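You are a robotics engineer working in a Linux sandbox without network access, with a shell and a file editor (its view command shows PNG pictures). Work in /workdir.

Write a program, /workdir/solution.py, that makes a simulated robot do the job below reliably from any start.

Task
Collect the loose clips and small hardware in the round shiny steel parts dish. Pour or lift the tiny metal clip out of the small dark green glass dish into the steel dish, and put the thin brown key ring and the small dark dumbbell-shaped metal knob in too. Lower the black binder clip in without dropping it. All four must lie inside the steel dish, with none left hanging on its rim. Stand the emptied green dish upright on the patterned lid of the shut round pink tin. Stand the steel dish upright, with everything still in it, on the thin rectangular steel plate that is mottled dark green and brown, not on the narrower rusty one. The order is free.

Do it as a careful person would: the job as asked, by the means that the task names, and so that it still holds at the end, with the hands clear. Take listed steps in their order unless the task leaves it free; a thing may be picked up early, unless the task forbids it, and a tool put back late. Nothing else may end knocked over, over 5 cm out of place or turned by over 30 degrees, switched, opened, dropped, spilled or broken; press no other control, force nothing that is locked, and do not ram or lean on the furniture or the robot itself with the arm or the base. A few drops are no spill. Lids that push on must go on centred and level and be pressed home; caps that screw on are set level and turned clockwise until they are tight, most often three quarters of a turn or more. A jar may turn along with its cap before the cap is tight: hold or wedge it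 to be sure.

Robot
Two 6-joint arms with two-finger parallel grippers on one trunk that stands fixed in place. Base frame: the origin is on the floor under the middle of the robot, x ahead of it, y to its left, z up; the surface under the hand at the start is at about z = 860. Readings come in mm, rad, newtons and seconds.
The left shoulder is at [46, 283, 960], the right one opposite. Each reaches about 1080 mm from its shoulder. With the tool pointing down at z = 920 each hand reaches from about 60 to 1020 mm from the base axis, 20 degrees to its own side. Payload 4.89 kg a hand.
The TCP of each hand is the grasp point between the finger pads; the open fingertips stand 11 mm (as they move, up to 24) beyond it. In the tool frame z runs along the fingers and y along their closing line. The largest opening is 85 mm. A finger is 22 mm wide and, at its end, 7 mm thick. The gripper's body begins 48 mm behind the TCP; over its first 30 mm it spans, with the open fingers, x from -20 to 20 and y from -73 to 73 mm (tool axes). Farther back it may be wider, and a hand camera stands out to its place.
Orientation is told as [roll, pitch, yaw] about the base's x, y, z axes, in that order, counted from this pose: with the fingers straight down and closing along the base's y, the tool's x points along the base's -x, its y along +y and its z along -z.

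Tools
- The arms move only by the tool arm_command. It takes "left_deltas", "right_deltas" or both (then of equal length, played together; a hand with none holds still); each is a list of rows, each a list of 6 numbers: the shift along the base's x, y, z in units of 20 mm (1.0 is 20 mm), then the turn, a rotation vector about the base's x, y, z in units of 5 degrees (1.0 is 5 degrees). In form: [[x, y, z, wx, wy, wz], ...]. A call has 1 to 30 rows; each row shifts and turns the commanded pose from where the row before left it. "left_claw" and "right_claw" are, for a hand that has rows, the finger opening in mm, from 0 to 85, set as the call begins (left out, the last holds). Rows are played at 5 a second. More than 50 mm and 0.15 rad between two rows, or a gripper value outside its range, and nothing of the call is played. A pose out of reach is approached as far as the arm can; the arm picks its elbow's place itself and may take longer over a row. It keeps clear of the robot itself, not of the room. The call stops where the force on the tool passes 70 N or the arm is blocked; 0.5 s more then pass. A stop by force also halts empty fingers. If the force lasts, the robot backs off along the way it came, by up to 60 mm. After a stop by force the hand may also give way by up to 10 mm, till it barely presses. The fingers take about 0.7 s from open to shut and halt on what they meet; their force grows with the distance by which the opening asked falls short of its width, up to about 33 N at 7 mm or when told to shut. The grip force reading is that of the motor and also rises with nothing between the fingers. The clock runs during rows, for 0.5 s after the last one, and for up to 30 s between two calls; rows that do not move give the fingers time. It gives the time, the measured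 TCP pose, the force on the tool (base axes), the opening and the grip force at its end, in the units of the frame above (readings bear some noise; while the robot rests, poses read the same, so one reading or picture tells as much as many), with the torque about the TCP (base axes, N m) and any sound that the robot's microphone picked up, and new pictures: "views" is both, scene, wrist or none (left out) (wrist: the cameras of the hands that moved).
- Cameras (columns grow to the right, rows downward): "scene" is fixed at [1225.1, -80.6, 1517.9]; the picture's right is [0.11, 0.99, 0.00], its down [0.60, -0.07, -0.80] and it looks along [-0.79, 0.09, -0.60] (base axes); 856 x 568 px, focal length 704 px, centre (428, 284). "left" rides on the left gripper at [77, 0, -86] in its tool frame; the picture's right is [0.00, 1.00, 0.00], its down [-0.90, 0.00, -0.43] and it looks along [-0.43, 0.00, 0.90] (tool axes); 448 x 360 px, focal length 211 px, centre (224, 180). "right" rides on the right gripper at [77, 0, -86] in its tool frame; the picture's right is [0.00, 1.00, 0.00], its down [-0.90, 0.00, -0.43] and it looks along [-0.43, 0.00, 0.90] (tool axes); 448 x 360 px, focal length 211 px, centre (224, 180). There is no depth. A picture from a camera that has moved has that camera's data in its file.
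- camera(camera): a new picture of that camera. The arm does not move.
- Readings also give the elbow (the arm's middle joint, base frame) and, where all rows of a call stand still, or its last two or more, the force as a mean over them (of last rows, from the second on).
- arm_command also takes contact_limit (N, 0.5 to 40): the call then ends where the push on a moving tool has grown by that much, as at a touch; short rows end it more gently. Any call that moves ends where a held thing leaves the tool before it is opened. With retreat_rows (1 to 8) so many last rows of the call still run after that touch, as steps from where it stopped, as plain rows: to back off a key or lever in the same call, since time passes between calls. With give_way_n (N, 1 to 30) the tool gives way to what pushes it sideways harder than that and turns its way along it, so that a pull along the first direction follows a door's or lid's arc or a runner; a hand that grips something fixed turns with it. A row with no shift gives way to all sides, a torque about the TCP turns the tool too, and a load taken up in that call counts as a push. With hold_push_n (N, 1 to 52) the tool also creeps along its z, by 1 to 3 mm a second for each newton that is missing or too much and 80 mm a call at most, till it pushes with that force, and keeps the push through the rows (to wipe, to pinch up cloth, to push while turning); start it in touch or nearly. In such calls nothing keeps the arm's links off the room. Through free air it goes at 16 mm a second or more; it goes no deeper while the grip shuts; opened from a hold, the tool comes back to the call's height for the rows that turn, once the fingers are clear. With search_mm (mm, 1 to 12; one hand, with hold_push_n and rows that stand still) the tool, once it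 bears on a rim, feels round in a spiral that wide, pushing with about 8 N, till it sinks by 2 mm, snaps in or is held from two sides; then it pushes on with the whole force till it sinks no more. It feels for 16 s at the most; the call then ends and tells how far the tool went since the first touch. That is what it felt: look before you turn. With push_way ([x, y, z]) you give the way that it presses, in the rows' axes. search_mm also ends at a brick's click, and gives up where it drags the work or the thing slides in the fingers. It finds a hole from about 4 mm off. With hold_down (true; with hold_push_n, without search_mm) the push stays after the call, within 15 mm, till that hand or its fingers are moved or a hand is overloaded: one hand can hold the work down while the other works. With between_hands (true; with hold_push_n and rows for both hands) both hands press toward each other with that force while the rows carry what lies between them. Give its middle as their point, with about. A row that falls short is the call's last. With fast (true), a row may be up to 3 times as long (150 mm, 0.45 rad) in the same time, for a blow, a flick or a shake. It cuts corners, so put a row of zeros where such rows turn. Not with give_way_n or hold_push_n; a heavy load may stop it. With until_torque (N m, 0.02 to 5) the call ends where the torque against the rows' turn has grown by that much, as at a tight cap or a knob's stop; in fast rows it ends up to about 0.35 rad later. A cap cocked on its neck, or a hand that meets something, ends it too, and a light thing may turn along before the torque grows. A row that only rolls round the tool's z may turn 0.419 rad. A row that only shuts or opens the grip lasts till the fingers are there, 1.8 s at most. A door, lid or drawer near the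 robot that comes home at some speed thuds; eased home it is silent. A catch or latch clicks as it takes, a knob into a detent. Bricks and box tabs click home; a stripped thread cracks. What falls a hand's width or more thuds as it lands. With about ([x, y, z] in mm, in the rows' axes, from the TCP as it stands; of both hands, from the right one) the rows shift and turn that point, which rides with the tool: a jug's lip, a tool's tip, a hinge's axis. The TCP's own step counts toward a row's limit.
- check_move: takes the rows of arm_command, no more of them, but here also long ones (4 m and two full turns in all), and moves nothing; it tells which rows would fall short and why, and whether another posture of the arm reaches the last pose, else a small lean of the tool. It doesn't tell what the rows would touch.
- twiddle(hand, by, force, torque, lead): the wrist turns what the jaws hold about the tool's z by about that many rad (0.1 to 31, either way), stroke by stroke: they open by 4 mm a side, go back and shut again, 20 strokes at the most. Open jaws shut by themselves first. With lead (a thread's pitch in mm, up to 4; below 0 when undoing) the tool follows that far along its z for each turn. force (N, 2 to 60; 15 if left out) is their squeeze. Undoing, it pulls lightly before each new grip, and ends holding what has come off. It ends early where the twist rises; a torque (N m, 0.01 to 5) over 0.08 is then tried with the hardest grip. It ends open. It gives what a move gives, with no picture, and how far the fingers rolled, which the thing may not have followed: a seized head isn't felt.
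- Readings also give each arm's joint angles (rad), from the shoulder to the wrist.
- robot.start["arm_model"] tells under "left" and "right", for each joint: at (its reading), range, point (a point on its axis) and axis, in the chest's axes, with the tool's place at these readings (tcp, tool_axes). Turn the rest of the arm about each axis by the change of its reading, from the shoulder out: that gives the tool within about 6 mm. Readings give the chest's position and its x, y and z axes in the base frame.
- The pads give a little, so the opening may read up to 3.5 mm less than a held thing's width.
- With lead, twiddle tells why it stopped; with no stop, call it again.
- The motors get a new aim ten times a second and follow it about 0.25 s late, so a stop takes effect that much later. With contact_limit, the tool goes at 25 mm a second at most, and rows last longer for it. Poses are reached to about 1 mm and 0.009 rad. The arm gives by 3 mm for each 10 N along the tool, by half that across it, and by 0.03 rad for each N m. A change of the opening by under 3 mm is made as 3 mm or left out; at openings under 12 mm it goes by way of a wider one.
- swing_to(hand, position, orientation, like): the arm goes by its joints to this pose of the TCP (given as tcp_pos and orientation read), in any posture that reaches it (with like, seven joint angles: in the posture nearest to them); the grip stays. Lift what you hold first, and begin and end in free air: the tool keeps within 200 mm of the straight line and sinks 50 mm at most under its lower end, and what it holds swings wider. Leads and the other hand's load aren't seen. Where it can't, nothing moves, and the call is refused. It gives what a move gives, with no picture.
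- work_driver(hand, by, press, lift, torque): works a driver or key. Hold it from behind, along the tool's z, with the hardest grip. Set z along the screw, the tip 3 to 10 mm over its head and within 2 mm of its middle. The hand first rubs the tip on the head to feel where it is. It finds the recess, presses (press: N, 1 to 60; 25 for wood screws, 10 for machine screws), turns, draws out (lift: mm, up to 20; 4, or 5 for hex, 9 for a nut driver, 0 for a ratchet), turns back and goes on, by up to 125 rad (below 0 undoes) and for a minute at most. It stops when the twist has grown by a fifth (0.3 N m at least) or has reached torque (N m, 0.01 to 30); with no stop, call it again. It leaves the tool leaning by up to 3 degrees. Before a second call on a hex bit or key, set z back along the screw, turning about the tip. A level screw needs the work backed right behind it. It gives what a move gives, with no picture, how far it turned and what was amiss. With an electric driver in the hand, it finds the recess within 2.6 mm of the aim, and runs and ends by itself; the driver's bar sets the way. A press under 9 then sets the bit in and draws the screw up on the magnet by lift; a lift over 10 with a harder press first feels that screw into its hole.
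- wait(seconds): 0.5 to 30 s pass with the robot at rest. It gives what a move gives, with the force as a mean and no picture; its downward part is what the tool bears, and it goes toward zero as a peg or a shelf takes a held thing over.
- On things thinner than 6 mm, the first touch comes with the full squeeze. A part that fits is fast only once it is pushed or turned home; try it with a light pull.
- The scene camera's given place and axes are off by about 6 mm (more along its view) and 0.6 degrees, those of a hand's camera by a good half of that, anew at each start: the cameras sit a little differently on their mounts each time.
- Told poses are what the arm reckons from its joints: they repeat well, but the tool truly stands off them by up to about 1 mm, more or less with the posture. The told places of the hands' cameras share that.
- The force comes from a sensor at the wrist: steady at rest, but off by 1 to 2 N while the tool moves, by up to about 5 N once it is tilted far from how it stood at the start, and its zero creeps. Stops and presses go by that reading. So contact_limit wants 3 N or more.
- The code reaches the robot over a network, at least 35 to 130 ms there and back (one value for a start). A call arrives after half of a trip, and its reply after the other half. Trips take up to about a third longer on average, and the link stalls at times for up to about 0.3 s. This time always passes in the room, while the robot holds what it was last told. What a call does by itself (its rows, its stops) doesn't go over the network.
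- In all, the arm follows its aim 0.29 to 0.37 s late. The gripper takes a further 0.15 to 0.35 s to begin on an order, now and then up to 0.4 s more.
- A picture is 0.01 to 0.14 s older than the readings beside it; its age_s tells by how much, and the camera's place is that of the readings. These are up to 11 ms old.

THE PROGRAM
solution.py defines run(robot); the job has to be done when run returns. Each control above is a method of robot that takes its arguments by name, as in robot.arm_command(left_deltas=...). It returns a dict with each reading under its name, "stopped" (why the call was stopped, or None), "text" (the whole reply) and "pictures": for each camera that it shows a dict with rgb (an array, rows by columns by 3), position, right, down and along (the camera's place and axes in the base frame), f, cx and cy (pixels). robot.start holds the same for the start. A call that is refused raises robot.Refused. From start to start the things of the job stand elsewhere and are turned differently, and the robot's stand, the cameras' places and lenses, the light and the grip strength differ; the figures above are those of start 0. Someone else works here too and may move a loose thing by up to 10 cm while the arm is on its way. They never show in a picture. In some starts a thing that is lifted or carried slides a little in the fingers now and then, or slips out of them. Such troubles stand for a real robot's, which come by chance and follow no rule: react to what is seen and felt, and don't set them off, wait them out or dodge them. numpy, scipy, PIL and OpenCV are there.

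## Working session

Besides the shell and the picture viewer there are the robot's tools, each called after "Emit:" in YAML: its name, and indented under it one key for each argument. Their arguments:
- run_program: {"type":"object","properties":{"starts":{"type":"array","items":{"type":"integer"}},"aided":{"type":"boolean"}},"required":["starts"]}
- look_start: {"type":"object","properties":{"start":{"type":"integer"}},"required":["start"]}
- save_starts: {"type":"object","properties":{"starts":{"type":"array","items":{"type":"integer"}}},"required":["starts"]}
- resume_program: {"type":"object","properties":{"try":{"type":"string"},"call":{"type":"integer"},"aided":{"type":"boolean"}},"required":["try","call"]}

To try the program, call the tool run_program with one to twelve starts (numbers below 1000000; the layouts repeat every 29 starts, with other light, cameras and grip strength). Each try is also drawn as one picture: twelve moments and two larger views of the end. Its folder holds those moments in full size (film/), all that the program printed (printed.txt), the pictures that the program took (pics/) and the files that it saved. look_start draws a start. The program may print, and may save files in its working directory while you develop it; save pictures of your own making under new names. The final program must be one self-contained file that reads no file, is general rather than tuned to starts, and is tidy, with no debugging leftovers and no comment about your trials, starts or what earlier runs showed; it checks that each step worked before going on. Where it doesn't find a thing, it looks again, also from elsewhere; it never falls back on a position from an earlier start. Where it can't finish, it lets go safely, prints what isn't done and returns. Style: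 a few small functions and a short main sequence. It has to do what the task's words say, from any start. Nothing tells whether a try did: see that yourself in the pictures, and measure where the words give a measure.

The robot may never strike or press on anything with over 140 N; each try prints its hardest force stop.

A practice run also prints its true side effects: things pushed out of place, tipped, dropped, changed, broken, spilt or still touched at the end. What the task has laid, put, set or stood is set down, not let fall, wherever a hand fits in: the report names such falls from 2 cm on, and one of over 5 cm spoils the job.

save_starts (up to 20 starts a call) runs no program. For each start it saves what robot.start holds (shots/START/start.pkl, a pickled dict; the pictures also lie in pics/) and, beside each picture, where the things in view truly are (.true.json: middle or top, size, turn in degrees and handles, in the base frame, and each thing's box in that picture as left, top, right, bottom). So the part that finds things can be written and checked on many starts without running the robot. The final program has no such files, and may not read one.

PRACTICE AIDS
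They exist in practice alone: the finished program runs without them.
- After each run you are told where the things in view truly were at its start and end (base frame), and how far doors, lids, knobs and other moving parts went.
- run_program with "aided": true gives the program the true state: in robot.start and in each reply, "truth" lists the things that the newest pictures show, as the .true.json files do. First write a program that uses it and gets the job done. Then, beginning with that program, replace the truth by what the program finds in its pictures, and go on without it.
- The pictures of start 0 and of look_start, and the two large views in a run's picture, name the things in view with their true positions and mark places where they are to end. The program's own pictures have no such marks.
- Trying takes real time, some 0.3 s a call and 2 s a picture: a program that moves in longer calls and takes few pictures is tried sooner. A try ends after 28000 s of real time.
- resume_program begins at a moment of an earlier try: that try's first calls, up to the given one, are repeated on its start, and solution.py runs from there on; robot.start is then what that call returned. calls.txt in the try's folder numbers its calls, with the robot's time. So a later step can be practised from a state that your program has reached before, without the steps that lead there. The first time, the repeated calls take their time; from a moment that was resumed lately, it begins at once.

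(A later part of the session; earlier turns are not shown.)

Emit:
run_program:
  starts: [327097,244158,735593,920469,497621,752648,222790,502873,53925,440902,804708,560181]

```text
start 327097: the program ran to its end; ended at 378 s after 191 calls; force stops 0; side effects: none; picture: runs/017_start327097/film.png
truly, at the start (base frame, mm): binder clip middle [573.0, -203.0, 871.0], turned -175.0 degrees; steel parts dish middle [556.0, -35.0, 881.0], turned -93.0 degrees; key ring middle [500.0, -336.0, 864.0], turned -170.0 degrees; metal knob middle [766.0, 151.0, 871.0], turned 90.0 degrees; dark green dish middle [600.0, 200.0, 866.0], turned 90.0 degrees; tin lid middle [732.0, 323.0, 876.0], turned 90.0 degrees; green steel plate middle [606.0, -220.0, 861.0], turned 173.0 degrees; clip handle middle [573.0, -191.0, 873.0], turned to -0.0 degrees (shut 0.0, open 32.0); clip jaw middle [597.0, 197.0, 872.0], turned to -0.0 degrees (shut 0.0, open 25.0); scale pan middle [745.0, 25.0, 972.0], slid to 0.0 (shut 0.0, open 20.0); hinge leaf middle [700.0, -452.0, 862.0], turned 98.0 degrees; round steel block middle [742.0, 101.0, 877.0], turned 90.0 degrees; long bolt middle [761.0, -87.0, 868.0], turned 90.0 degrees; spring scale middle [766.0, 23.0, 904.0], turned 84.0 degrees
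truly, at the end (base frame, mm): binder clip middle [623.0, -195.0, 885.0], turned -1.0 degrees; steel parts dish middle [605.0, -220.0, 883.0], turned -95.0 degrees; metal clip middle [599.0, -247.0, 879.0], turned 46.0 degrees; key ring middle [574.0, -223.0, 880.0], turned 92.0 degrees; metal knob middle [627.0, -246.0, 887.0], turned 86.0 degrees; dark green dish middle [732.0, 324.0, 885.0], turned 90.0 degrees; tin lid middle [732.0, 323.0, 876.0], turned 90.0 degrees; green steel plate middle [606.0, -220.0, 861.0], turned 173.0 degrees; red test plug middle [655.0, 645.0, 963.0], turned 90.0 degrees; black power test lead middle [679.0, 482.0, 883.0]; clip jaw middle [595.0, -247.0, 883.0], turned to -0.0 degrees (shut 0.0, open 25.0); hinge leaf middle [688.0, -488.0, 862.0], turned 76.0 degrees; hinge leaf middle [700.0, -452.0, 862.0], turned 98.0 degrees; hinge leaf middle [701.0, -524.0, 862.0], turned 110.0 degrees; supply switch middle [719.0, 616.0, 908.0], turned to -12.0 degrees (shut -12.0, open 12.0); clip handle middle [623.0, -207.0, 887.0], turned to -0.0 degrees (shut 0.0, open 32.0)
truly, parts that move: clip handle turns from 0 (shut) to 32 (open) degrees: -0 at the start, -0 to -0 on the way, -0 at the end; clip jaw turns from 0 (shut) to 25 (open) degrees: -0 at the start, -0 to -0 on the way, -0 at the end; scale pan slides from 0 (shut) to 20 (open) mm: 0 at the start, 0 to 0 on the way, 0 at the end; supply switch turns from -12 (shut) to 12 (open) degrees: -12 at the start, -12 to -12 on the way, -12 at the end; up key slides from 0 (shut) to 1 (open) mm: -0 at the start, -0 to -0 on the way, -0 at the end; preset store key slides from 0 (shut) to 1 (open) mm: -0 at the start, -0 to -0 on the way, -0 at the end; right key slides from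 0 (shut) to 1 (open) mm: -0 at the start, -0 to -0 on the way, -0 at the end; home key slides from 0 (shut) to 1 (open) mm: -0 at the start, -0 to -0 on the way, -0 at the end
378 All done.

start 244158: the program ran to its end; ended at 383 s after 195 calls; force stops 0; side effects: none; picture: runs/017_start244158/film.png
truly, at the start (base frame, mm): binder clip middle [589.0, -397.0, 871.0], turned 7.0 degrees; steel parts dish middle [309.0, 39.0, 881.0], turned -176.0 degrees; metal clip middle [500.0, 200.0, 868.0], turned 90.0 degrees; key ring middle [337.0, -364.0, 864.0], turned 16.0 degrees; metal knob middle [666.0, 151.0, 871.0], turned 90.0 degrees; dark green dish middle [500.0, 200.0, 866.0], turned 90.0 degrees; tin lid middle [632.0, 323.0, 876.0], turned 90.0 degrees; green steel plate middle [556.0, -381.0, 861.0], turned -5.0 degrees; scale pan middle [645.0, 25.0, 972.0], slid to 0.0 (shut 0.0, open 20.0); clip jaw middle [497.0, 197.0, 872.0], turned to -0.0 degrees (shut 0.0, open 25.0); round steel block middle [642.0, 101.0, 877.0], turned 90.0 degrees; spring scale middle [666.0, 23.0, 904.0], turned 84.0 degrees; round tin middle [632.0, 323.0, 869.0], turned 90.0 degrees; clip handle middle [590.0, -409.0, 873.0], turned to -0.0 degrees (shut 0.0, open 32.0); long bolt middle [661.0, -87.0, 868.0], turned 90.0 degrees; gasket eye middle [707.0, -126.0, 871.0], turned 88.0 degrees
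truly, at the end (base frame, mm): binder clip middle [577.0, -363.0, 885.0], turned -4.0 degrees; steel parts dish middle [558.0, -381.0, 883.0], turned -180.0 degrees; metal clip middle [553.0, -411.0, 879.0], turned 44.0 degrees; key ring middle [529.0, -384.0, 880.0], turned 88.0 degrees; metal knob middle [581.0, -408.0, 887.0], turned 84.0 degrees; dark green dish middle [633.0, 324.0, 885.0], turned 90.0 degrees; tin lid middle [632.0, 323.0, 876.0], turned 90.0 degrees; green steel plate middle [556.0, -381.0, 861.0], turned -4.0 degrees; clip jaw middle [549.0, -411.0, 883.0], turned to -0.0 degrees (shut 0.0, open 25.0); black power test lead middle [579.0, 482.0, 883.0]; clip handle middle [576.0, -375.0, 887.0], turned to -0.0 degrees (shut 0.0, open 32.0); hinge leaf middle [588.0, -488.0, 862.0], turned 76.0 degrees; figure-eight plug middle [600.0, -600.0, 897.0], turned 90.0 degrees; hinge leaf middle [600.0, -452.0, 862.0], turned 98.0 degrees; hinge leaf middle [601.0, -524.0, 862.0], turned 110.0 degrees; round tin middle [632.0, 323.0, 869.0], turned 90.0 degrees
truly, parts that move: scale pan slides from 0 (shut) to 20 (open) mm: 0 at the start, 0 to 0 on the way, 0 at the end; clip jaw turns from 0 (shut) to 25 (open) degrees: -0 at the start, -0 to 0.2 on the way, -0 at the end; clip handle turns from 0 (shut) to 32 (open) degrees: -0 at the start, -0 to 0.1 on the way, -0 at the end; supply switch turns from -12 (shut) to 12 (open) degrees: -12 at the start, -12 to -12 on the way, -12 at the end; home key slides from 0 (shut) to 1 (open) mm: -0 at the start, -0 to -0 on the way, -0 at the end
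383 All done.

start 735593: the program ran to its end; ended at 1991 s after 1179 calls; force stops 0; side effects: none; picture: runs/017_start735593/film.png
truly, at the start (base frame, mm): binder clip middle [689.0, -209.0, 871.0], turned 7.0 degrees; steel parts dish middle [417.0, 22.0, 881.0], turned -5.0 degrees; metal clip middle [600.0, 250.0, 868.0], turned 90.0 degrees; key ring middle [430.0, -250.0, 864.0], turned -173.0 degrees; metal knob middle [766.0, 201.0, 871.0], turned 90.0 degrees; dark green dish middle [600.0, 250.0, 866.0], turned 90.0 degrees; tin lid middle [732.0, 373.0, 876.0], turned 90.0 degrees; green steel plate middle [656.0, -193.0, 861.0], turned -4.0 degrees; clip jaw middle [597.0, 247.0, 872.0], turned to -0.0 degrees (shut 0.0, open 25.0); clip handle middle [691.0, -220.0, 873.0], turned to -0.0 degrees (shut 0.0, open 32.0); hinge leaf middle [700.0, -402.0, 862.0], turned 98.0 degrees; scale pan middle [745.0, 75.0, 972.0], slid to 0.0 (shut 0.0, open 20.0); round tin middle [732.0, 373.0, 869.0], turned 90.0 degrees; hinge leaf middle [688.0, -438.0, 862.0], turned 76.0 degrees; long bolt middle [761.0, -37.0, 868.0], turned 90.0 degrees; black power test lead middle [679.0, 532.0, 883.0]
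truly, at the end (base frame, mm): binder clip middle [663.0, -162.0, 885.0], turned 7.0 degrees; steel parts dish middle [653.0, -191.0, 883.0], turned 0.0 degrees; metal clip middle [648.0, -220.0, 879.0], turned 52.0 degrees; key ring middle [620.0, -199.0, 880.0], turned 97.0 degrees; metal knob middle [675.0, -215.0, 887.0], turned 94.0 degrees; dark green dish middle [733.0, 374.0, 885.0], turned 88.0 degrees; tin lid middle [732.0, 373.0, 876.0], turned 90.0 degrees; green steel plate middle [656.0, -193.0, 861.0], turned -4.0 degrees; black power test lead middle [679.0, 532.0, 883.0]; figure-eight plug middle [700.0, -550.0, 897.0], turned 90.0 degrees; hinge leaf middle [688.0, -438.0, 862.0], turned 76.0 degrees; hinge leaf middle [701.0, -474.0, 862.0], turned 110.0 degrees; mains plug middle [633.0, -740.0, 930.0], turned 90.0 degrees; hinge leaf middle [700.0, -402.0, 862.0], turned 98.0 degrees; clip jaw middle [643.0, -220.0, 883.0], turned to -0.0 degrees (shut 0.0, open 25.0)
truly, parts that move: clip jaw turns from 0 (shut) to 25 (open) degrees: -0 at the start, -0 to -0 on the way, -0 at the end; clip handle turns from 0 (shut) to 32 (open) degrees: -0 at the start, -0 to -0 on the way, -0 at the end; scale pan slides from 0 (shut) to 20 (open) mm: 0 at the start, 0 to 0 on the way, 0 at the end; supply switch turns from -12 (shut) to 12 (open) degrees: -12 at the start, -12 to -12 on the way, -12 at the end; preset store key slides from 0 (shut) to 1 (open) mm: -0 at the start, -0 to -0 on the way, -0 at the end; up key slides from 0 (shut) to 1 (open) mm: -0 at the start, -0 to -0 on the way, -0 at the end; right key slides from 0 (shut) to 1 (open) mm: -0 at the start, -0 to -0 on the way, -0 at the end
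577 Could not stand the steel dish on the plate: the plate was not found
782 Could not stand the steel dish on the plate: the plate was not found
987 Could not stand the steel dish on the plate: the plate was not found
1186 Could not stand the steel dish on the plate: the plate was not found
1381 Could not stand the steel dish on the plate: the plate was not found
1574 Could not stand the steel dish on the plate: the plate was not found
1777 Could not stand the steel dish on the plate: the plate was not found
1979 Could not stand the steel dish on the plate: the plate was not found
1991 Not done: stand the steel dish on the plate

start 920469: the program ran to its end; ended at 396 s after 196 calls; force stops 0; side effects: none; picture: runs/017_start920469/film.png
truly, at the start (base frame, mm): binder clip middle [512.0, -390.0, 871.0], turned 148.0 degrees; steel parts dish middle [393.0, 29.0, 881.0], turned 86.0 degrees; metal clip middle [550.0, 150.0, 868.0], turned 90.0 degrees; key ring middle [506.0, -7.0, 864.0], turned -74.0 degrees; metal knob middle [716.0, 101.0, 871.0], turned 90.0 degrees; dark green dish middle [550.0, 150.0, 866.0], turned 90.0 degrees; tin lid middle [682.0, 273.0, 876.0], turned 90.0 degrees; green steel plate middle [528.0, -423.0, 861.0], turned 136.0 degrees; clip jaw middle [547.0, 147.0, 872.0], turned to -0.0 degrees (shut 0.0, open 25.0); scale pan middle [695.0, -25.0, 972.0], slid to 0.0 (shut 0.0, open 20.0); clip handle middle [519.0, -380.0, 873.0], turned to -0.0 degrees (shut 0.0, open 32.0); round tin middle [682.0, 273.0, 869.0], turned 90.0 degrees; long bolt middle [711.0, -137.0, 868.0], turned 90.0 degrees; round steel block middle [692.0, 51.0, 877.0], turned 90.0 degrees; spring scale middle [716.0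, -27.0, 904.0], turned 84.0 degrees; gasket eye middle [757.0, -176.0, 871.0], turned 88.0 degrees
truly, at the end (base frame, mm): binder clip middle [545.0, -396.0, 885.0], turned -2.0 degrees; steel parts dish middle [528.0, -422.0, 883.0], turned 83.0 degrees; metal clip middle [522.0, -450.0, 879.0], turned 46.0 degrees; key ring middle [496.0, -425.0, 880.0], turned 89.0 degrees; metal knob middle [550.0, -449.0, 887.0], turned 85.0 degrees; dark green dish middle [682.0, 273.0, 885.0], turned 90.0 degrees; tin lid middle [682.0, 273.0, 876.0], turned 90.0 degrees; green steel plate middle [528.0, -423.0, 861.0], turned 136.0 degrees; clip jaw middle [518.0, -450.0, 883.0], turned to -0.0 degrees (shut 0.0, open 25.0); clip handle middle [544.0, -408.0, 887.0], turned to -0.0 degrees (shut 0.0, open 32.0); red test plug middle [605.0, 595.0, 963.0], turned 90.0 degrees; black power test lead middle [629.0, 432.0, 883.0]; hinge leaf middle [638.0, -538.0, 862.0], turned 76.0 degrees; 12 volt supply middle [635.0, 634.0, 905.0], turned 0.0 degrees; supply switch middle [669.0, 566.0, 908.0], turned to -12.0 degrees (shut -12.0, open 12.0); hinge leaf middle [650.0, -502.0, 862.0], turned 98.0 degrees
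truly, parts that move: clip jaw turns from 0 (shut) to 25 (open) degrees: -0 at the start, -0 to -0 on the way, -0 at the end; scale pan slides from 0 (shut) to 20 (open) mm: 0 at the start, 0 to 0 on the way, 0 at the end; clip handle turns from 0 (shut) to 32 (open) degrees: -0 at the start, -0 to -0 on the way, -0 at the end; supply switch turns from -12 (shut) to 12 (open) degrees: -12 at the start, -12 to -12 on the way, -12 at the end; home key slides from 0 (shut) to 1 (open) mm: -0 at the start, -0 to -0 on the way, -0 at the end; preset store key slides from 0 (shut) to 1 (open) mm: -0 at the start, -0 to -0 on the way, -0 at the end; blue up key slides from 0 (shut) to 1 (open) mm: -0 at the start, -0 to -0 on the way, -0 at the end; blue right key slides from 0 (shut) to 1 (open) mm: -0 at the start, -0 to -0 on the way, -0 at the end
396 All done.

start 497621: the program ran to its end; ended at 383 s after 191 calls; force stops 0; side effects: none; picture: runs/017_start497621/film.png
truly, at the start (base frame, mm): binder clip middle [650.0, -397.0, 871.0], turned -162.0 degrees; steel parts dish middle [509.0, -82.0, 881.0], turned -159.0 degrees; metal clip middle [600.0, 150.0, 868.0], turned 90.0 degrees; key ring middle [542.0, -219.0, 864.0], turned 22.0 degrees; metal knob middle [766.0, 101.0, 871.0], turned 90.0 degrees; dark green dish middle [600.0, 150.0, 866.0], turned 90.0 degrees; tin lid middle [732.0, 273.0, 876.0], turned 90.0 degrees; green steel plate middle [685.0, -406.0, 861.0], turned -173.0 degrees; clip jaw middle [597.0, 148.0, 872.0], turned to -0.0 degrees (shut 0.0, open 25.0); clip handle middle [646.0, -385.0, 873.0], turned to -0.0 degrees (shut 0.0, open 32.0); scale pan middle [745.0, -25.0, 972.0], slid to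 0.0 (shut 0.0, open 20.0); round steel block middle [742.0, 52.0, 877.0], turned 90.0 degrees; hinge leaf middle [700.0, -502.0, 862.0], turned 98.0 degrees; round tin middle [732.0, 273.0, 869.0], turned 90.0 degrees; hinge leaf middle [688.0, -538.0, 862.0], turned 76.0 degrees; spring scale middle [766.0, -27.0, 904.0], turned 84.0 degrees
truly, at the end (base frame, mm): binder clip middle [696.0, -378.0, 885.0], turned 3.0 degrees; steel parts dish middle [681.0, -406.0, 883.0], turned -155.0 degrees; metal clip middle [677.0, -434.0, 879.0], turned 51.0 degrees; key ring middle [650.0, -411.0, 880.0], turned 97.0 degrees; metal knob middle [704.0, -429.0, 887.0], turned 92.0 degrees; dark green dish middle [732.0, 274.0, 885.0], turned 90.0 degrees; tin lid middle [732.0, 273.0, 876.0], turned 90.0 degrees; green steel plate middle [685.0, -405.0, 861.0], turned -174.0 degrees; clip jaw middle [673.0, -435.0, 883.0], turned to -0.0 degrees (shut 0.0, open 25.0); black power test lead middle [679.0, 433.0, 883.0]; clip handle middle [696.0, -390.0, 887.0], turned to -0.0 degrees (shut 0.0, open 32.0); hinge leaf middle [688.0, -538.0, 862.0], turned 76.0 degrees; hinge leaf middle [700.0, -502.0, 862.0], turned 98.0 degrees; hinge leaf middle [701.0, -573.0, 862.0], turned 110.0 degrees; figure-eight plug middle [700.0, -650.0, 897.0], turned 90.0 degrees
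truly, parts that move: clip jaw turns from 0 (shut) to 25 (open) degrees: -0 at the start, -0 to -0 on the way, -0 at the end; clip handle turns from 0 (shut) to 32 (open) degrees: -0 at the start, -0 to -0 on the way, -0 at the end; scale pan slides from 0 (shut) to 20 (open) mm: 0 at the start, 0 to 0 on the way, 0 at the end; supply switch turns from -12 (shut) to 12 (open) degrees: -12 at the start, -12 to -12 on the way, -12 at the end; up key slides from 0 (shut) to 1 (open) mm: -0 at the start, -0 to -0 on the way, -0 at the end; right key slides from 0 (shut) to 1 (open) mm: -0 at the start, -0 to -0 on the way, -0 at the end; preset store key slides from 0 (shut) to 1 (open) mm: -0 at the start, -0 to -0 on the way, -0 at the end; home key slides from 0 (shut) to 1 (open) mm: -0 at the start, -0 to -0 on the way, -0 at the end
383 All done.

start 752648: the program crashed; ended at 1707 s after 1182 calls; force stops 0; side effects: none; picture: runs/017_start752648/film.png
truly, at the start (base frame, mm): binder clip middle [724.0, -295.0, 871.0], turned 96.0 degrees; steel parts dish middle [447.0, 8.0, 881.0], turned -94.0 degrees; metal clip middle [550.0, 200.0, 868.0], turned 90.0 degrees; key ring middle [527.0, -211.0, 864.0], turned -163.0 degrees; metal knob middle [716.0, 151.0, 871.0], turned 90.0 degrees; dark green dish middle [550.0, 200.0, 866.0], turned 90.0 degrees; tin lid middle [682.0, 323.0, 876.0], turned 90.0 degrees; green steel plate middle [708.0, -328.0, 861.0], turned 85.0 degrees; clip jaw middle [547.0, 197.0, 872.0], turned to -0.0 degrees (shut 0.0, open 25.0); scale pan middle [695.0, 25.0, 972.0], slid to 0.0 (shut 0.0, open 20.0); round tin middle [682.0, 323.0, 869.0], turned 90.0 degrees; black power test lead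 middle [629.0, 482.0, 883.0]; long bolt middle [711.0, -87.0, 868.0], turned 90.0 degrees; clip handle middle [736.0, -294.0, 873.0], turned to -0.0 degrees (shut 0.0, open 32.0); gasket eye middle [757.0, -126.0, 871.0], turned 88.0 degrees; round steel block middle [692.0, 101.0, 877.0], turned 90.0 degrees
truly, at the end (base frame, mm): binder clip middle [724.0, -295.0, 871.0], turned 96.0 degrees; steel parts dish middle [447.0, 8.0, 881.0], turned -94.0 degrees; metal clip middle [682.0, 325.0, 887.0], turned 88.0 degrees; key ring middle [527.0, -211.0, 864.0], turned -163.0 degrees; metal knob middle [716.0, 151.0, 871.0], turned 90.0 degrees; dark green dish middle [682.0, 326.0, 885.0], turned 88.0 degrees; tin lid middle [682.0, 323.0, 876.0], turned 90.0 degrees; green steel plate middle [708.0, -328.0, 861.0], turned 85.0 degrees; black power test lead middle [629.0, 482.0, 883.0]; hinge leaf middle [638.0, -488.0, 862.0], turned 76.0 degrees; figure-eight plug middle [650.0, -600.0, 897.0], turned 90.0 degrees; hinge leaf middle [650.0, -452.0, 862.0], turned 98.0 degrees; hinge leaf middle [651.0, -524.0, 862.0], turned 110.0 degrees; clip jaw middle [679.0, 323.0, 891.0], turned to -0.0 degrees (shut 0.0, open 25.0); round tin middle [682.0, 323.0, 869.0], turned 90.0 degrees
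truly, parts that move: clip jaw turns from 0 (shut) to 25 (open) degrees: -0 at the start, -0 to -0 on the way, -0 at the end; scale pan slides from 0 (shut) to 20 (open) mm: 0 at the start, 0 to 0 on the way, 0 at the end; clip handle turns from 0 (shut) to 32 (open) degrees: -0 at the start, -0 to -0 on the way, -0 at the end; supply switch turns from -12 (shut) to 12 (open) degrees: -12 at the start, -12 to -12 on the way, -12 at the end; up key slides from 0 (shut) to 1 (open) mm: -0 at the start, -0 to -0 on the way, -0 at the end; preset store key slides from 0 (shut) to 1 (open) mm: -0 at the start, -0 to -0 on the way, -0 at the end; scale pointer slides from -2 (shut) to 66 (open) mm: 0 at the start, 0 to 0 on the way, 0 at the end; right key slides from 0 (shut) to 1 (open) mm: -0 at the start, -0 to -0 on the way, -0 at the end
el dish was not found
527 Could not put the key ring in the steel dish: the steel dish was not found
620 Could not put the key ring in the steel dish: the steel dish was not found
726 Could not put the key ring in the steel dish: the steel dish was not found
830 Could not put the key ring in the steel dish: the steel dish was not found
942 Could not put the metal clip in the steel dish: the steel dish was not found
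1056 Could not put the metal clip in the steel dish: the steel dish was not found
1154 Could not put the metal clip in the steel dish: the steel dish was not found
1260 Could not put the metal clip in the steel dish: the steel dish was not found
1353 Could not put the knob in the steel dish: the steel dish was not found
1457 Could not put the knob in the steel dish: the steel dish was not found
1556 Could not put the knob in the steel dish: the steel dish was not found
1661 Could not put the knob in the steel dish: the steel dish was not found
Traceback (most recent call last):
  File "solution.py", line 694, in run
    try: _run(_Robot(robot))
         ~~~~^^^^^^^^^^^^^^^
  File "solution.py", line 646, in run
    steps = [step for step in steps if not done(bench, *step)]
                                           ~~~~^^^^^^^^^^^^^^
  File "solution.py", line 681, in done
    _TAG[0] = what; _log('STEP', what); return _done(bench, what, *a)
                                               ~~~~~^^^^^^^^^^^^^^^^^
  File "solution.py", line 633, in done
    step(bench, *things, attempt)
    ~~~~^^^^^^^^^^^^^^^^^^^^^^^^^
  File "solution.py", line 600, in stand
    target, seen = bench.find(onto), bench.find(name)
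                   ~~~~~~~~~~^^^^^^
  File "solution.py", line 473, in find
    seen = self.look_over(name, xy)
  File "solution.py", line 451, in look_over
    seen = locate(name, self.pictures_of(name, xy), xy, 100, self.covers(name))
                        ~~~~~~~~~~~~~~~~^^^^^^^^^^
  File "solution.py", line 443, in pictures_of
    if name == 'plate' and apart(dish, xy) < 150:
                           ~~~~~^^^^^^^^^^
  File "solution.py", line 39, in apart
    return np.linalg.norm(np.subtract(a, b), axis=-1)
                          ~~~~~~~~~~~^^^^^^
TypeError: unsupported operand type(s) for -: 'NoneType' and 'float'

start 222790: the program ran to its end; ended at 385 s after 191 calls; force stops 0; side effects: none; picture: runs/017_start222790/film.png
truly, at the start (base frame, mm): binder clip middle [528.0, -289.0, 871.0], turned 104.0 degrees; steel parts dish middle [388.0, -34.0, 881.0], turned 125.0 degrees; metal clip middle [500.0, 250.0, 868.0], turned 90.0 degrees; key ring middle [254.0, -212.0, 864.0], turned 76.0 degrees; metal knob middle [666.0, 201.0, 871.0], turned 90.0 degrees; dark green dish middle [500.0, 250.0, 866.0], turned 90.0 degrees; tin lid middle [632.0, 373.0, 876.0], turned 90.0 degrees; green steel plate middle [516.0, -324.0, 861.0], turned 92.0 degrees; scale pan middle [645.0, 75.0, 972.0], slid to 0.0 (shut 0.0, open 20.0); clip jaw middle [497.0, 247.0, 872.0], turned to -0.0 degrees (shut 0.0, open 25.0); round tin middle [632.0, 373.0, 869.0], turned 90.0 degrees; round steel block middle [642.0, 151.0, 877.0], turned 90.0 degrees; clip handle middle [539.0, -286.0, 873.0], turned to -0.0 degrees (shut 0.0, open 32.0); spring scale middle [666.0, 73.0, 904.0], turned 84.0 degrees; long bolt middle [661.0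, -37.0, 868.0], turned 90.0 degrees; wrapped cable hank middle [729.0, 275.0, 882.0], turned 90.0 degrees
truly, at the end (base frame, mm): binder clip middle [525.0, -295.0, 885.0], turned 4.0 degrees; steel parts dish middle [512.0, -324.0, 883.0], turned 128.0 degrees; metal clip middle [508.0, -351.0, 879.0], turned 51.0 degrees; key ring middle [481.0, -329.0, 880.0], turned 97.0 degrees; metal knob middle [534.0, -345.0, 887.0], turned 94.0 degrees; dark green dish middle [633.0, 374.0, 885.0], turned 89.0 degrees; tin lid middle [632.0, 373.0, 876.0], turned 90.0 degrees; green steel plate middle [516.0, -324.0, 861.0], turned 92.0 degrees; clip jaw middle [503.0, -351.0, 883.0], turned to -0.0 degrees (shut 0.0, open 25.0); black power test lead middle [579.0, 532.0, 883.0]; clip handle middle [526.0, -306.0, 887.0], turned to -0.0 degrees (shut 0.0, open 32.0); hinge leaf middle [588.0, -438.0, 862.0], turned 76.0 degrees; hinge leaf middle [601.0, -474.0, 862.0], turned 110.0 degrees; hinge leaf middle [600.0, -402.0, 862.0], turned 98.0 degrees; round tin middle [632.0, 373.0, 869.0], turned 90.0 degrees; mains lead middle [686.0, -645.0, 869.0]
truly, parts that move: scale pan slides from 0 (shut) to 20 (open) mm: 0 at the start, 0 to 0 on the way, 0 at the end; clip jaw turns from 0 (shut) to 25 (open) degrees: -0 at the start, -0 to -0 on the way, -0 at the end; clip handle turns from 0 (shut) to 32 (open) degrees: -0 at the start, -0 to 0.1 on the way, -0 at the end; supply switch turns from -12 (shut) to 12 (open) degrees: -12 at the start, -12 to -12 on the way, -12 at the end; home key slides from 0 (shut) to 1 (open) mm: -0 at the start, -0 to -0 on the way, -0 at the end; preset store key slides from 0 (shut) to 1 (open) mm: -0 at the start, -0 to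 -0 on the way, -0 at the end
385 All done.

start 502873: the program ran to its end; ended at 397 s after 204 calls; force stops 0; side effects: none; picture: runs/017_start502873/film.png
truly, at the start (base frame, mm): binder clip middle [653.0, -135.0, 871.0], turned 103.0 degrees; steel parts dish middle [471.0, -26.0, 881.0], turned 173.0 degrees; metal clip middle [550.0, 200.0, 868.0], turned 90.0 degrees; key ring middle [421.0, -356.0, 864.0], turned -122.0 degrees; metal knob middle [716.0, 151.0, 871.0], turned 90.0 degrees; dark green dish middle [550.0, 200.0, 866.0], turned 90.0 degrees; tin lid middle [682.0, 323.0, 876.0], turned 90.0 degrees; green steel plate middle [641.0, -170.0, 861.0], turned 92.0 degrees; clip jaw middle [547.0, 197.0, 872.0], turned to -0.0 degrees (shut 0.0, open 25.0); clip handle middle [665.0, -133.0, 873.0], turned to -0.0 degrees (shut 0.0, open 32.0); scale pan middle [695.0, 25.0, 972.0], slid to 0.0 (shut 0.0, open 20.0); long bolt middle [711.0, -87.0, 868.0], turned 90.0 degrees; round steel block middle [692.0, 101.0, 877.0], turned 90.0 degrees; thin white lead middle [777.0, -106.0, 868.0]; thin white lead middle [780.0, -105.0, 868.0]; spring scale middle [716.0, 23.0, 904.0], turned 84.0 degrees
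truly, at the end (base frame, mm): binder clip middle [650.0, -140.0, 885.0], turned 1.0 degrees; steel parts dish middle [637.0, -168.0, 883.0], turned 177.0 degrees; metal clip middle [632.0, -198.0, 879.0], turned 49.0 degrees; key ring middle [610.0, -171.0, 880.0], turned 96.0 degrees; metal knob middle [660.0, -193.0, 887.0], turned 91.0 degrees; dark green dish middle [682.0, 324.0, 885.0], turned 88.0 degrees; tin lid middle [682.0, 323.0, 876.0], turned 90.0 degrees; green steel plate middle [641.0, -170.0, 861.0], turned 92.0 degrees; black power test lead middle [629.0, 482.0, 883.0]; hinge leaf middle [638.0, -488.0, 862.0], turned 76.0 degrees; figure-eight plug middle [650.0, -600.0, 897.0], turned 90.0 degrees; hinge leaf middle [650.0, -452.0, 862.0], turned 98.0 degrees; hinge leaf middle [651.0, -524.0, 862.0], turned 110.0 degrees; mains plug middle [583.0, -790.0, 930.0], turned 90.0 degrees; round tin middle [682.0, 323.0, 869.0], turned 90.0 degrees
truly, parts that move: clip jaw turns from 0 (shut) to 25 (open) degrees: -0 at the start, -0 to -0 on the way, -0 at the end; clip handle turns from 0 (shut) to 32 (open) degrees: -0 at the start, -0 to -0 on the way, -0 at the end; scale pan slides from 0 (shut) to 20 (open) mm: 0 at the start, 0 to 0 on the way, 0 at the end; supply switch turns from -12 (shut) to 12 (open) degrees: -12 at the start, -12 to -12 on the way, -12 at the end; home key slides from 0 (shut) to 1 (open) mm: -0 at the start, -0 to -0 on the way, -0 at the end; preset store key slides from 0 (shut) to 1 (open) mm: -0 at the start, -0 to -0 on the way, -0 at the end
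168 Could not put the key ring in the steel dish: the fingers did not shut on it
396 All done.

start 53925: the program ran to its end; ended at 426 s after 230 calls; force stops 0; side effects: none; picture: runs/017_start53925/film.png
truly, at the start (base frame, mm): binder clip middle [511.0, -261.0, 871.0], turned -77.0 degrees; steel parts dish middle [506.0, 112.0, 881.0], turned -178.0 degrees; metal clip middle [600.0, 250.0, 868.0], turned 90.0 degrees; key ring middle [553.0, -96.0, 864.0], turned 152.0 degrees; metal knob middle [766.0, 201.0, 871.0], turned 90.0 degrees; dark green dish middle [600.0, 250.0, 866.0], turned 90.0 degrees; tin lid middle [732.0, 373.0, 876.0], turned 90.0 degrees; green steel plate middle [523.0, -226.0, 861.0], turned -88.0 degrees; clip jaw middle [597.0, 247.0, 872.0], turned to -0.0 degrees (shut 0.0, open 25.0); clip handle middle [499.0, -263.0, 873.0], turned to -0.0 degrees (shut 0.0, open 32.0); scale pan middle [745.0, 75.0, 972.0], slid to 0.0 (shut 0.0, open 20.0); round tin middle [732.0, 373.0, 869.0], turned 90.0 degrees; black power test lead middle [679.0, 532.0, 883.0]; round steel block middle [742.0, 151.0, 877.0], turned 90.0 degrees; long bolt middle [761.0, -37.0, 868.0], turned 90.0 degrees; spring scale middle [766.0, 73.0, 904.0], turned 84.0 degrees
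truly, at the end (base frame, mm): binder clip middle [535.0, -218.0, 885.0], turned 3.0 degrees; steel parts dish middle [524.0, -225.0, 883.0], turned -180.0 degrees; metal clip middle [498.0, -226.0, 880.0], turned 49.0 degrees; key ring middle [489.0, -229.0, 880.0], turned 92.0 degrees; metal knob middle [506.0, -255.0, 891.0], turned 85.0 degrees; dark green dish middle [732.0, 374.0, 885.0], turned 90.0 degrees; tin lid middle [732.0, 373.0, 876.0], turned 90.0 degrees; green steel plate middle [523.0, -226.0, 861.0], turned -88.0 degrees; clip jaw middle [494.0, -226.0, 884.0], turned to -0.0 degrees (shut 0.0, open 25.0); clip handle middle [536.0, -230.0, 887.0], turned to -0.0 degrees (shut 0.0, open 32.0); black power test lead middle [679.0, 532.0, 883.0]; figure-eight plug middle [700.0, -550.0, 897.0], turned 90.0 degrees; hinge leaf middle [688.0, -438.0, 862.0], turned 76.0 degrees; hinge leaf middle [701.0, -474.0, 862.0], turned 110.0 degrees
truly, parts that move: clip jaw turns from 0 (shut) to 25 (open) degrees: -0 at the start, -0 to 7.8 on the way, -0 at the end; clip handle turns from 0 (shut) to 32 (open) degrees: -0 at the start, -0 to -0 on the way, -0 at the end; scale pan slides from 0 (shut) to 20 (open) mm: 0 at the start, 0 to 0 on the way, 0 at the end; supply switch turns from -12 (shut) to 12 (open) degrees: -12 at the start, -12 to -12 on the way, -12 at the end; preset store key slides from 0 (shut) to 1 (open) mm: -0 at the start, -0 to -0 on the way, -0 at the end; up key slides from 0 (shut) to 1 (open) mm: -0 at the start, -0 to -0 on the way, -0 at the end; right key slides from 0 (shut) to 1 (open) mm: -0 at the start, -0 to -0 on the way, -0 at the end; all channels key slides from 0 (shut) to 1 (open) mm: -0 at the start, -0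 to -0 on the way, -0 at the end
426 All done.

start 440902: the program ran to its end; ended at 411 s after 195 calls; force stops 0; side effects: none; picture: runs/017_start440902/film.png
truly, at the start (base frame, mm): binder clip middle [723.0, -233.0, 871.0], turned 103.0 degrees; steel parts dish middle [377.0, 85.0, 881.0], turned -4.0 degrees; metal clip middle [550.0, 250.0, 868.0], turned 90.0 degrees; key ring middle [469.0, -243.0, 864.0], turned -119.0 degrees; metal knob middle [716.0, 201.0, 871.0], turned 90.0 degrees; dark green dish middle [550.0, 250.0, 866.0], turned 90.0 degrees; tin lid middle [682.0, 373.0, 876.0], turned 90.0 degrees; green steel plate middle [711.0, -268.0, 861.0], turned 91.0 degrees; clip jaw middle [547.0, 247.0, 872.0], turned to -0.0 degrees (shut 0.0, open 25.0); clip handle middle [735.0, -231.0, 873.0], turned to -0.0 degrees (shut 0.0, open 32.0); scale pan middle [695.0, 75.0, 972.0], slid to 0.0 (shut 0.0, open 20.0); long bolt middle [711.0, -37.0, 868.0], turned 90.0 degrees; thin white lead middle [777.0, -56.0, 868.0]; thin white lead middle [780.0, -55.0, 868.0]; hinge leaf middle [650.0, -402.0, 862.0], turned 98.0 degrees; white lead splitter middle [827.0, -137.0, 870.0], turned -73.0 degrees
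truly, at the end (base frame, mm): binder clip middle [715.0, -237.0, 885.0], turned 7.0 degrees; steel parts dish middle [706.0, -267.0, 883.0], turned 0.0 degrees; metal clip middle [704.0, -295.0, 879.0], turned 53.0 degrees; key ring middle [673.0, -271.0, 880.0], turned 96.0 degrees; metal knob middle [728.0, -287.0, 887.0], turned 94.0 degrees; dark green dish middle [681.0, 374.0, 885.0], turned 90.0 degrees; tin lid middle [682.0, 373.0, 876.0], turned 90.0 degrees; green steel plate middle [711.0, -268.0, 861.0], turned 91.0 degrees; black power test lead middle [629.0, 532.0, 883.0]; figure-eight plug middle [650.0, -550.0, 897.0], turned 90.0 degrees; hinge leaf middle [638.0, -438.0, 862.0], turned 76.0 degrees; hinge leaf middle [651.0, -474.0, 862.0], turned 110.0 degrees; hinge leaf middle [650.0, -402.0, 862.0], turned 98.0 degrees; mains plug middle [583.0, -740.0, 930.0], turned 90.0 degrees; round tin middle [682.0, 373.0, 869.0], turned 90.0 degrees
truly, parts that move: clip jaw turns from 0 (shut) to 25 (open) degrees: -0 at the start, -0 to -0 on the way, -0 at the end; clip handle turns from 0 (shut) to 32 (open) degrees: -0 at the start, -0 to -0 on the way, -0 at the end; scale pan slides from 0 (shut) to 20 (open) mm: 0 at the start, 0 to 0 on the way, 0 at the end; supply switch turns from -12 (shut) to 12 (open) degrees: -12 at the start, -12 to -12 on the way, -12 at the end; home key slides from 0 (shut) to 1 (open) mm: -0 at the start, -0 to -0 on the way, -0 at the end; blue up key slides from 0 (shut) to 1 (open) mm: -0 at the start, -0 to -0 on the way, -0 at the end; blue right key slides from 0 (shut) to 1 (open) mm: -0 at the start, -0 to -0 on the way, -0 at the end
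411 All done.

start 804708: the program ran to its end; ended at 389 s after 191 calls; force stops 0; side effects: none; picture: runs/017_start804708/film.png
truly, at the start (base frame, mm): binder clip middle [590.0, -286.0, 871.0], turned -49.0 degrees; steel parts dish middle [353.0, -55.0, 881.0], turned 49.0 degrees; metal clip middle [550.0, 150.0, 868.0], turned 90.0 degrees; key ring middle [494.0, -441.0, 864.0], turned 24.0 degrees; metal knob middle [716.0, 101.0, 871.0], turned 90.0 degrees; dark green dish middle [550.0, 150.0, 866.0], turned 90.0 degrees; tin lid middle [682.0, 273.0, 876.0], turned 90.0 degrees; green steel plate middle [584.0, -250.0, 861.0], turned -60.0 degrees; clip jaw middle [547.0, 147.0, 872.0], turned to -0.0 degrees (shut 0.0, open 25.0); round tin middle [682.0, 273.0, 869.0], turned 90.0 degrees; clip handle middle [581.0, -294.0, 873.0], turned to -0.0 degrees (shut 0.0, open 32.0); black power test lead middle [629.0, 432.0, 883.0]; scale pan middle [695.0, -25.0, 972.0], slid to 0.0 (shut 0.0, open 20.0); round steel block middle [692.0, 52.0, 877.0], turned 90.0 degrees; hinge leaf middle [650.0, -502.0, 862.0], turned 98.0 degrees; wrapped cable hank middle [779.0, 175.0, 882.0], turned 90.0 degrees
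truly, at the end (base frame, mm): binder clip middle [598.0, -225.0, 885.0], turned 0.0 degrees; steel parts dish middle [582.0, -249.0, 883.0], turned 51.0 degrees; metal clip middle [581.0, -277.0, 879.0], turned 50.0 degrees; key ring middle [551.0, -252.0, 880.0], turned 93.0 degrees; metal knob middle [608.0, -273.0, 887.0], turned 90.0 degrees; dark green dish middle [683.0, 275.0, 885.0], turned 91.0 degrees; tin lid middle [682.0, 273.0, 876.0], turned 90.0 degrees; green steel plate middle [584.0, -250.0, 861.0], turned -60.0 degrees; black power test lead middle [629.0, 432.0, 883.0]; clip jaw middle [577.0, -277.0, 883.0], turned to -0.0 degrees (shut 0.0, open 25.0); hinge leaf middle [638.0, -538.0, 862.0], turned 76.0 degrees; 12 volt supply middle [635.0, 634.0, 905.0], turned 0.0 degrees; hinge leaf middle [650.0, -502.0, 862.0], turned 98.0 degrees; hinge leaf middle [651.0, -573.0, 862.0], turned 110.0 degrees; clip handle middle [598.0, -237.0, 887.0], turned to -0.0 degrees (shut 0.0, open 32.0)
truly, parts that move: clip jaw turns from 0 (shut) to 25 (open) degrees: -0 at the start, -0 to -0 on the way, -0 at the end; clip handle turns from 0 (shut) to 32 (open) degrees: -0 at the start, -0 to -0 on the way, -0 at the end; scale pan slides from 0 (shut) to 20 (open) mm: 0 at the start, 0 to 0 on the way, 0 at the end; supply switch turns from -12 (shut) to 12 (open) degrees: -12 at the start, -12 to -12 on the way, -12 at the end; up key slides from 0 (shut) to 1 (open) mm: -0 at the start, -0 to -0 on the way, -0 at the end; preset store key slides from 0 (shut) to 1 (open) mm: -0 at the start, -0 to -0 on the way, -0 at the end; home key slides from 0 (shut) to 1 (open) mm: -0 at the start, -0 to -0 on the way, -0 at the end
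389 All done.

start 560181: the program ran to its end; ended at 372 s after 191 calls; force stops 0; side effects: none; picture: runs/017_start560181/film.png
truly, at the start (base frame, mm): binder clip middle [570.0, -404.0, 871.0], turned -41.0 degrees; steel parts dish middle [477.0, -13.0, 881.0], turned 78.0 degrees; metal clip middle [600.0, 200.0, 868.0], turned 90.0 degrees; key ring middle [360.0, -211.0, 864.0], turned 116.0 degrees; metal knob middle [766.0, 151.0, 871.0], turned 90.0 degrees; dark green dish middle [600.0, 200.0, 866.0], turned 90.0 degrees; tin lid middle [732.0, 323.0, 876.0], turned 90.0 degrees; green steel plate middle [559.0, -369.0, 861.0], turned -52.0 degrees; clip jaw middle [597.0, 197.0, 872.0], turned to -0.0 degrees (shut 0.0, open 25.0); scale pan middle [745.0, 25.0, 972.0], slid to 0.0 (shut 0.0, open 20.0); clip handle middle [562.0, -413.0, 873.0], turned to -0.0 degrees (shut 0.0, open 32.0); round steel block middle [742.0, 101.0, 877.0], turned 90.0 degrees; spring scale middle [766.0, 23.0, 904.0], turned 84.0 degrees; round tin middle [732.0, 323.0, 869.0], turned 90.0 degrees; hinge leaf middle [700.0, -452.0, 862.0], turned 98.0 degrees; black power test lead middle [679.0, 482.0, 883.0]
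truly, at the end (base frame, mm): binder clip middle [575.0, -341.0, 885.0], turned 0.0 degrees; steel parts dish middle [559.0, -369.0, 883.0], turned 77.0 degrees; metal clip middle [555.0, -396.0, 879.0], turned 48.0 degrees; key ring middle [526.0, -375.0, 880.0], turned 91.0 degrees; metal knob middle [581.0, -395.0, 887.0], turned 88.0 degrees; dark green dish middle [733.0, 324.0, 885.0], turned 89.0 degrees; tin lid middle [732.0, 323.0, 876.0], turned 90.0 degrees; green steel plate middle [559.0, -369.0, 861.0], turned -52.0 degrees; clip jaw middle [551.0, -396.0, 883.0], turned to -0.0 degrees (shut 0.0, open 25.0); clip handle middle [575.0, -353.0, 887.0], turned to -0.0 degrees (shut 0.0, open 32.0); black power test lead middle [679.0, 482.0, 883.0]; hinge leaf middle [688.0, -488.0, 862.0], turned 76.0 degrees; figure-eight plug middle [700.0, -600.0, 897.0], turned 90.0 degrees; hinge leaf middle [700.0, -452.0, 862.0], turned 98.0 degrees; hinge leaf middle [701.0, -524.0, 862.0], turned 110.0 degrees
truly, parts that move: clip jaw turns from 0 (shut) to 25 (open) degrees: -0 at the start, -0 to -0 on the way, -0 at the end; scale pan slides from 0 (shut) to 20 (open) mm: 0 at the start, 0 to 0 on the way, 0 at the end; clip handle turns from 0 (shut) to 32 (open) degrees: -0 at the start, -0 to -0 on the way, -0 at the end; supply switch turns from -12 (shut) to 12 (open) degrees: -12 at the start, -12 to -12 on the way, -12 at the end; home key slides from 0 (shut) to 1 (open) mm: -0 at the start, -0 to -0 on the way, -0 at the end; zoom in key slides from 0 (shut) to 1 (open) mm: -0 at the start, -0 to -0 on the way, -0 at the end
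372 All done.
```

```bash
cd /workdir; grep -H MOUNT runs/017*/log.txt | sed 's/.*start//; s/.log.txt//' ; head -40 runs/017_start752648/log.txt | cut -c1-140; echo; dev/show 017_start735593 330 420
```

```text
222790:  16.4   MOUNT 0.64 -1.53 0.07 -0.13 0.25 0.19 0.5s
222790:  33.7   MOUNT 1.75 2.89 2.52 -0.47 -0.43 0.11 0.4s
244158:  15.6   MOUNT 0.08 2.57 -3.65 0.03 -0.28 -0.22 0.6s
244158:  31.9   MOUNT 1.65 2.30 -6.76 0.00 -0.06 0.02 0.6s
327097:  16.3   MOUNT -5.01 4.24 -5.52 0.06 0.28 0.18 0.6s
327097:  32.9   MOUNT -0.63 0.28 -4.31 -0.12 0.13 0.14 0.5s
440902:  16.0   MOUNT 1.94 -0.34 -2.12 -0.11 0.21 -0.30 0.4s
440902:  33.2   MOUNT 4.52 0.84 -2.87 -0.14 0.20 -0.17 0.4s
497621:  16.0   MOUNT -1.68 -3.73 0.26 0.20 -0.55 -0.16 0.5s
497621:  32.7   MOUNT 3.32 3.32 -1.29 -0.34 -0.29 0.11 0.4s
502873:  15.8   MOUNT 0.24 4.07 -2.41 -0.21 0.06 0.18 0.5s
502873:  31.7   MOUNT 3.46 -0.69 3.33 0.05 0.07 0.22 0.4s
53925:  15.9   MOUNT 5.46 -0.45 5.93 0.18 -0.42 0.33 0.5s
53925:  32.6   MOUNT 2.29 -0.31 0.58 -0.07 -0.13 -0.03 0.4s
560181:  15.4   MOUNT 0.38 1.20 -4.01 0.28 0.05 -0.02 0.6s
560181:  31.8   MOUNT 0.15 2.03 -1.13 -0.15 0.15 -0.13 0.5s
735593:  15.7   MOUNT -0.27 0.78 3.35 -0.21 -0.08 -0.00 0.6s
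735593:  33.0   MOUNT 1.12 -1.41 2.56 -0.20 0.29 0.13 0.5s
752648:  14.9   MOUNT 1.76 0.97 -6.01 -0.08 0.16 0.52 0.4s
752648:  30.8   MOUNT 3.15 -1.69 -1.26 0.07 -0.28 -0.12 0.4s
804708:  15.2   MOUNT 2.87 -2.45 -6.55 -0.04 0.05 0.01 0.4s
804708:  33.5   MOUNT 0.45 -0.15 6.94 -0.03 0.31 -0.08 0.3s
920469:  16.0   MOUNT 0.25 -3.58 -4.06 -0.12 0.19 0.56 0.4s
920469:  32.7   MOUNT -1.67 -3.42 1.81 -0.14 -0.09 -0.05 0.4s
   0.0 STEP calibrate the cameras
  14.9   MOUNT 1.76 0.97 -6.01 -0.08 0.16 0.52 0.4s
  30.8   MOUNT 3.15 -1.69 -1.26 0.07 -0.28 -0.12 0.4s
  30.8 STEP put the binder clip in the steel dish
  60.8   locate steel dish r 190 at [330. 380.] -> 0.18 [207. 419.] 0  0.0s pic 10
  60.8   locate steel dish r 190 at [510. 380.] -> 0.21 [643.5 353. ] 0  0.0s pic 11
  60.8   locate steel dish r 190 at [690. 380.] -> 0.28 [796.5 290. ] 0  0.0s pic 12
  60.8   locate steel dish r 190 at [330. 130.] -> 0.64 [444.   7.] 0  0.0s pic 13
  60.8   locate steel dish r 190 at [510. 130.] -> 0.56 [448.5   5.5] 0  0.0s pic 14
  60.8   locate steel dish r 190 at [690. 130.] -> 0.26 [798.  272.5] 0  0.0s pic 15
  60.8   locate steel dish r 190 at [ 330. -130.] -> 0.73 [445.5   8. ] 0  0.0s pic 16
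  60.8   locate steel dish r 190 at [ 510. -130.] -> 0.78 [448.5   8. ] 0  0.0s pic 17
  60.8   locate steel dish r 190 at [ 690. -130.] -> 0.40 [ 793.5 -116.5] 0  0.0s pic 18
  60.8   locate steel dish r 190 at [ 330. -380.] -> 0.23 [ 211.5 -312.5] 0  0.0s pic 19
  60.8   locate steel dish r 190 at [ 510. -380.] -> 0.20 [ 669. -467.] 0  0.0s pic 20
  60.8   locate steel dish r 190 at [ 690. -380.] -> 0.30 [ 813. -263.] 0  0.0s pic 21
  67.0   locate steel dish r 100 at [448.   8.] -> 0.35 [445.5   5. ] 0  0.0s pic 22
  73.8   locate steel dish r 100 at [ 794. -116.] -> 0.46 [ 814.5 -115. ] 0  0.0s pic 23
  74.8   locate steel dish r 100 at [ 814. -115.] -> 0.45 [ 813. -115.] 0  0.0s pic 24
 107.9   locate steel dish r 190 at [321. 429.] -> 0.23 [198.3 348.2] 0  0.1s pic 25
 107.9   locate steel dish r 190 at [501. 429.] -> 0.22 [559.8 253.7] 0  0.0s pic 26
 107.9   locate steel dish r 190 at [681. 429.] -> 0.26 [795.3 294.2] 0  0.0s pic 27
 107.9   locate steel dish r 190 at [321. 179.] -> 0.31 [435.3  27.7] 0  0.1s pic 28
 107.9   locate steel dish r 190 at [501. 179.] -> 0.54 [448.8   6.7] 0  0.1s pic 29
 107.9   locate steel dish r 190 at [681. 179.] -> 0.27 [793.8 266.2] 0  0.0s pic 30
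 107.9   locate steel dish r 190 at [321. -81.] -> 0.65 [445.8   9.2] 0  0.1s pic 31
 107.9   locate steel dish r 190 at [501. -81.] -> 0.77 [448.8   9.2] 0  0.1s pic 32
 107.9   locate steel dish r 190 at [681. -81.] -> 0.40 [ 790.8 -107.8] 0  0.1s pic 33
 107.9   locate steel dish r 190 at [ 321. -331.] -> 0.29 [ 202.8 -237.8] 0  0.1s pic 34
 107.9   locate steel dish r 190 at [ 501. -331.] -> 0.18 [ 505.8 -519.8] 0  0.1s pic 35
 107.9   locate steel dish r 190 at [ 681. -331.] -> 0.28 [ 811.8 -257.3] 0  0.1s pic 36
 114.2   locate steel dish r 100 at [449.   9.] -> 0.40 [445.8   6.2] 0  0.0s pic 37
 121.7   locate steel dish r 100 at [ 791. -108.] -> 0.41 [ 811.8 -112.3] 0  0.0s pic 38
 123.5   locate steel dish r 100 at [ 812. -112.] -> 0.45 [ 813.3 -113.8] 0  0.0s pic 39
 123.5 !! Could not put the binder clip in the steel dish: the steel dish was not found
 123.5   locate steel dish r 190 at [321. 429.] -> 0.23 [198.3 348.2] 0  0.0s pic 25
 123.5   locate steel dish r 190 at [501. 429.] -> 0.22 [559.8 253.7] 0  0.0s pic 26
 123.5   locate steel dish r 190 at [681. 429.] -> 0.26 [795.3 294.2] 0  0.0s pic 27
 123.5   locate steel dish r 190 at [321. 179.] -> 0.31 [435.3  27.7] 0  0.0s pic 28
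 123.5   locate steel dish r 190 at [501. 179.] -> 0.54 [448.8   6.7] 0  0.0s pic 29

 343.0   locate plate r 100 at [ 656. -193.] -> 0.77 [ 655.5 -191.5] 0  pic 44
 349.8   locate steel dish r 100 at [417.  22.] -> 0.80 [415.5  22. ] 0  pic 45
 357.3   call 172 right [ 416.3  -67.3 1029.7] open 23.9 F [0.6, -1.1, -0.7] claw 24 
 364.8   call 176 right [416.1 -50.1 903.1] open 3.2 F [0.3, -1.1, 0.4] claw 0 
 376.9   call 181 right [ 656.7 -263.6  904.7] open 3.2 F [0.1, -1.1, -1.9]  touch
 378.9   call 182 right [ 656.2 -263.1  904.7] open 23.9 F [-0.1, -1.2, -0.2] claw 24 
 384.0   locate steel dish r 100 at [ 656. -192.] -> 0.74 [ 650.1 -190. ] 0  pic 46
 393.7   locate plate r 100 at [ 656. -192.] -> 0.54 [ 657.  -191.5] 0  pic 47
 406.8   locate plate r 100 at [ 566. -192.] -> 0.54 [ 657.  -191.5] 0  pic 51
 419.9   locate plate r 100 at [ 657. -192.] -> 0.54 [ 657.  -191.5] 0  pic 55
```

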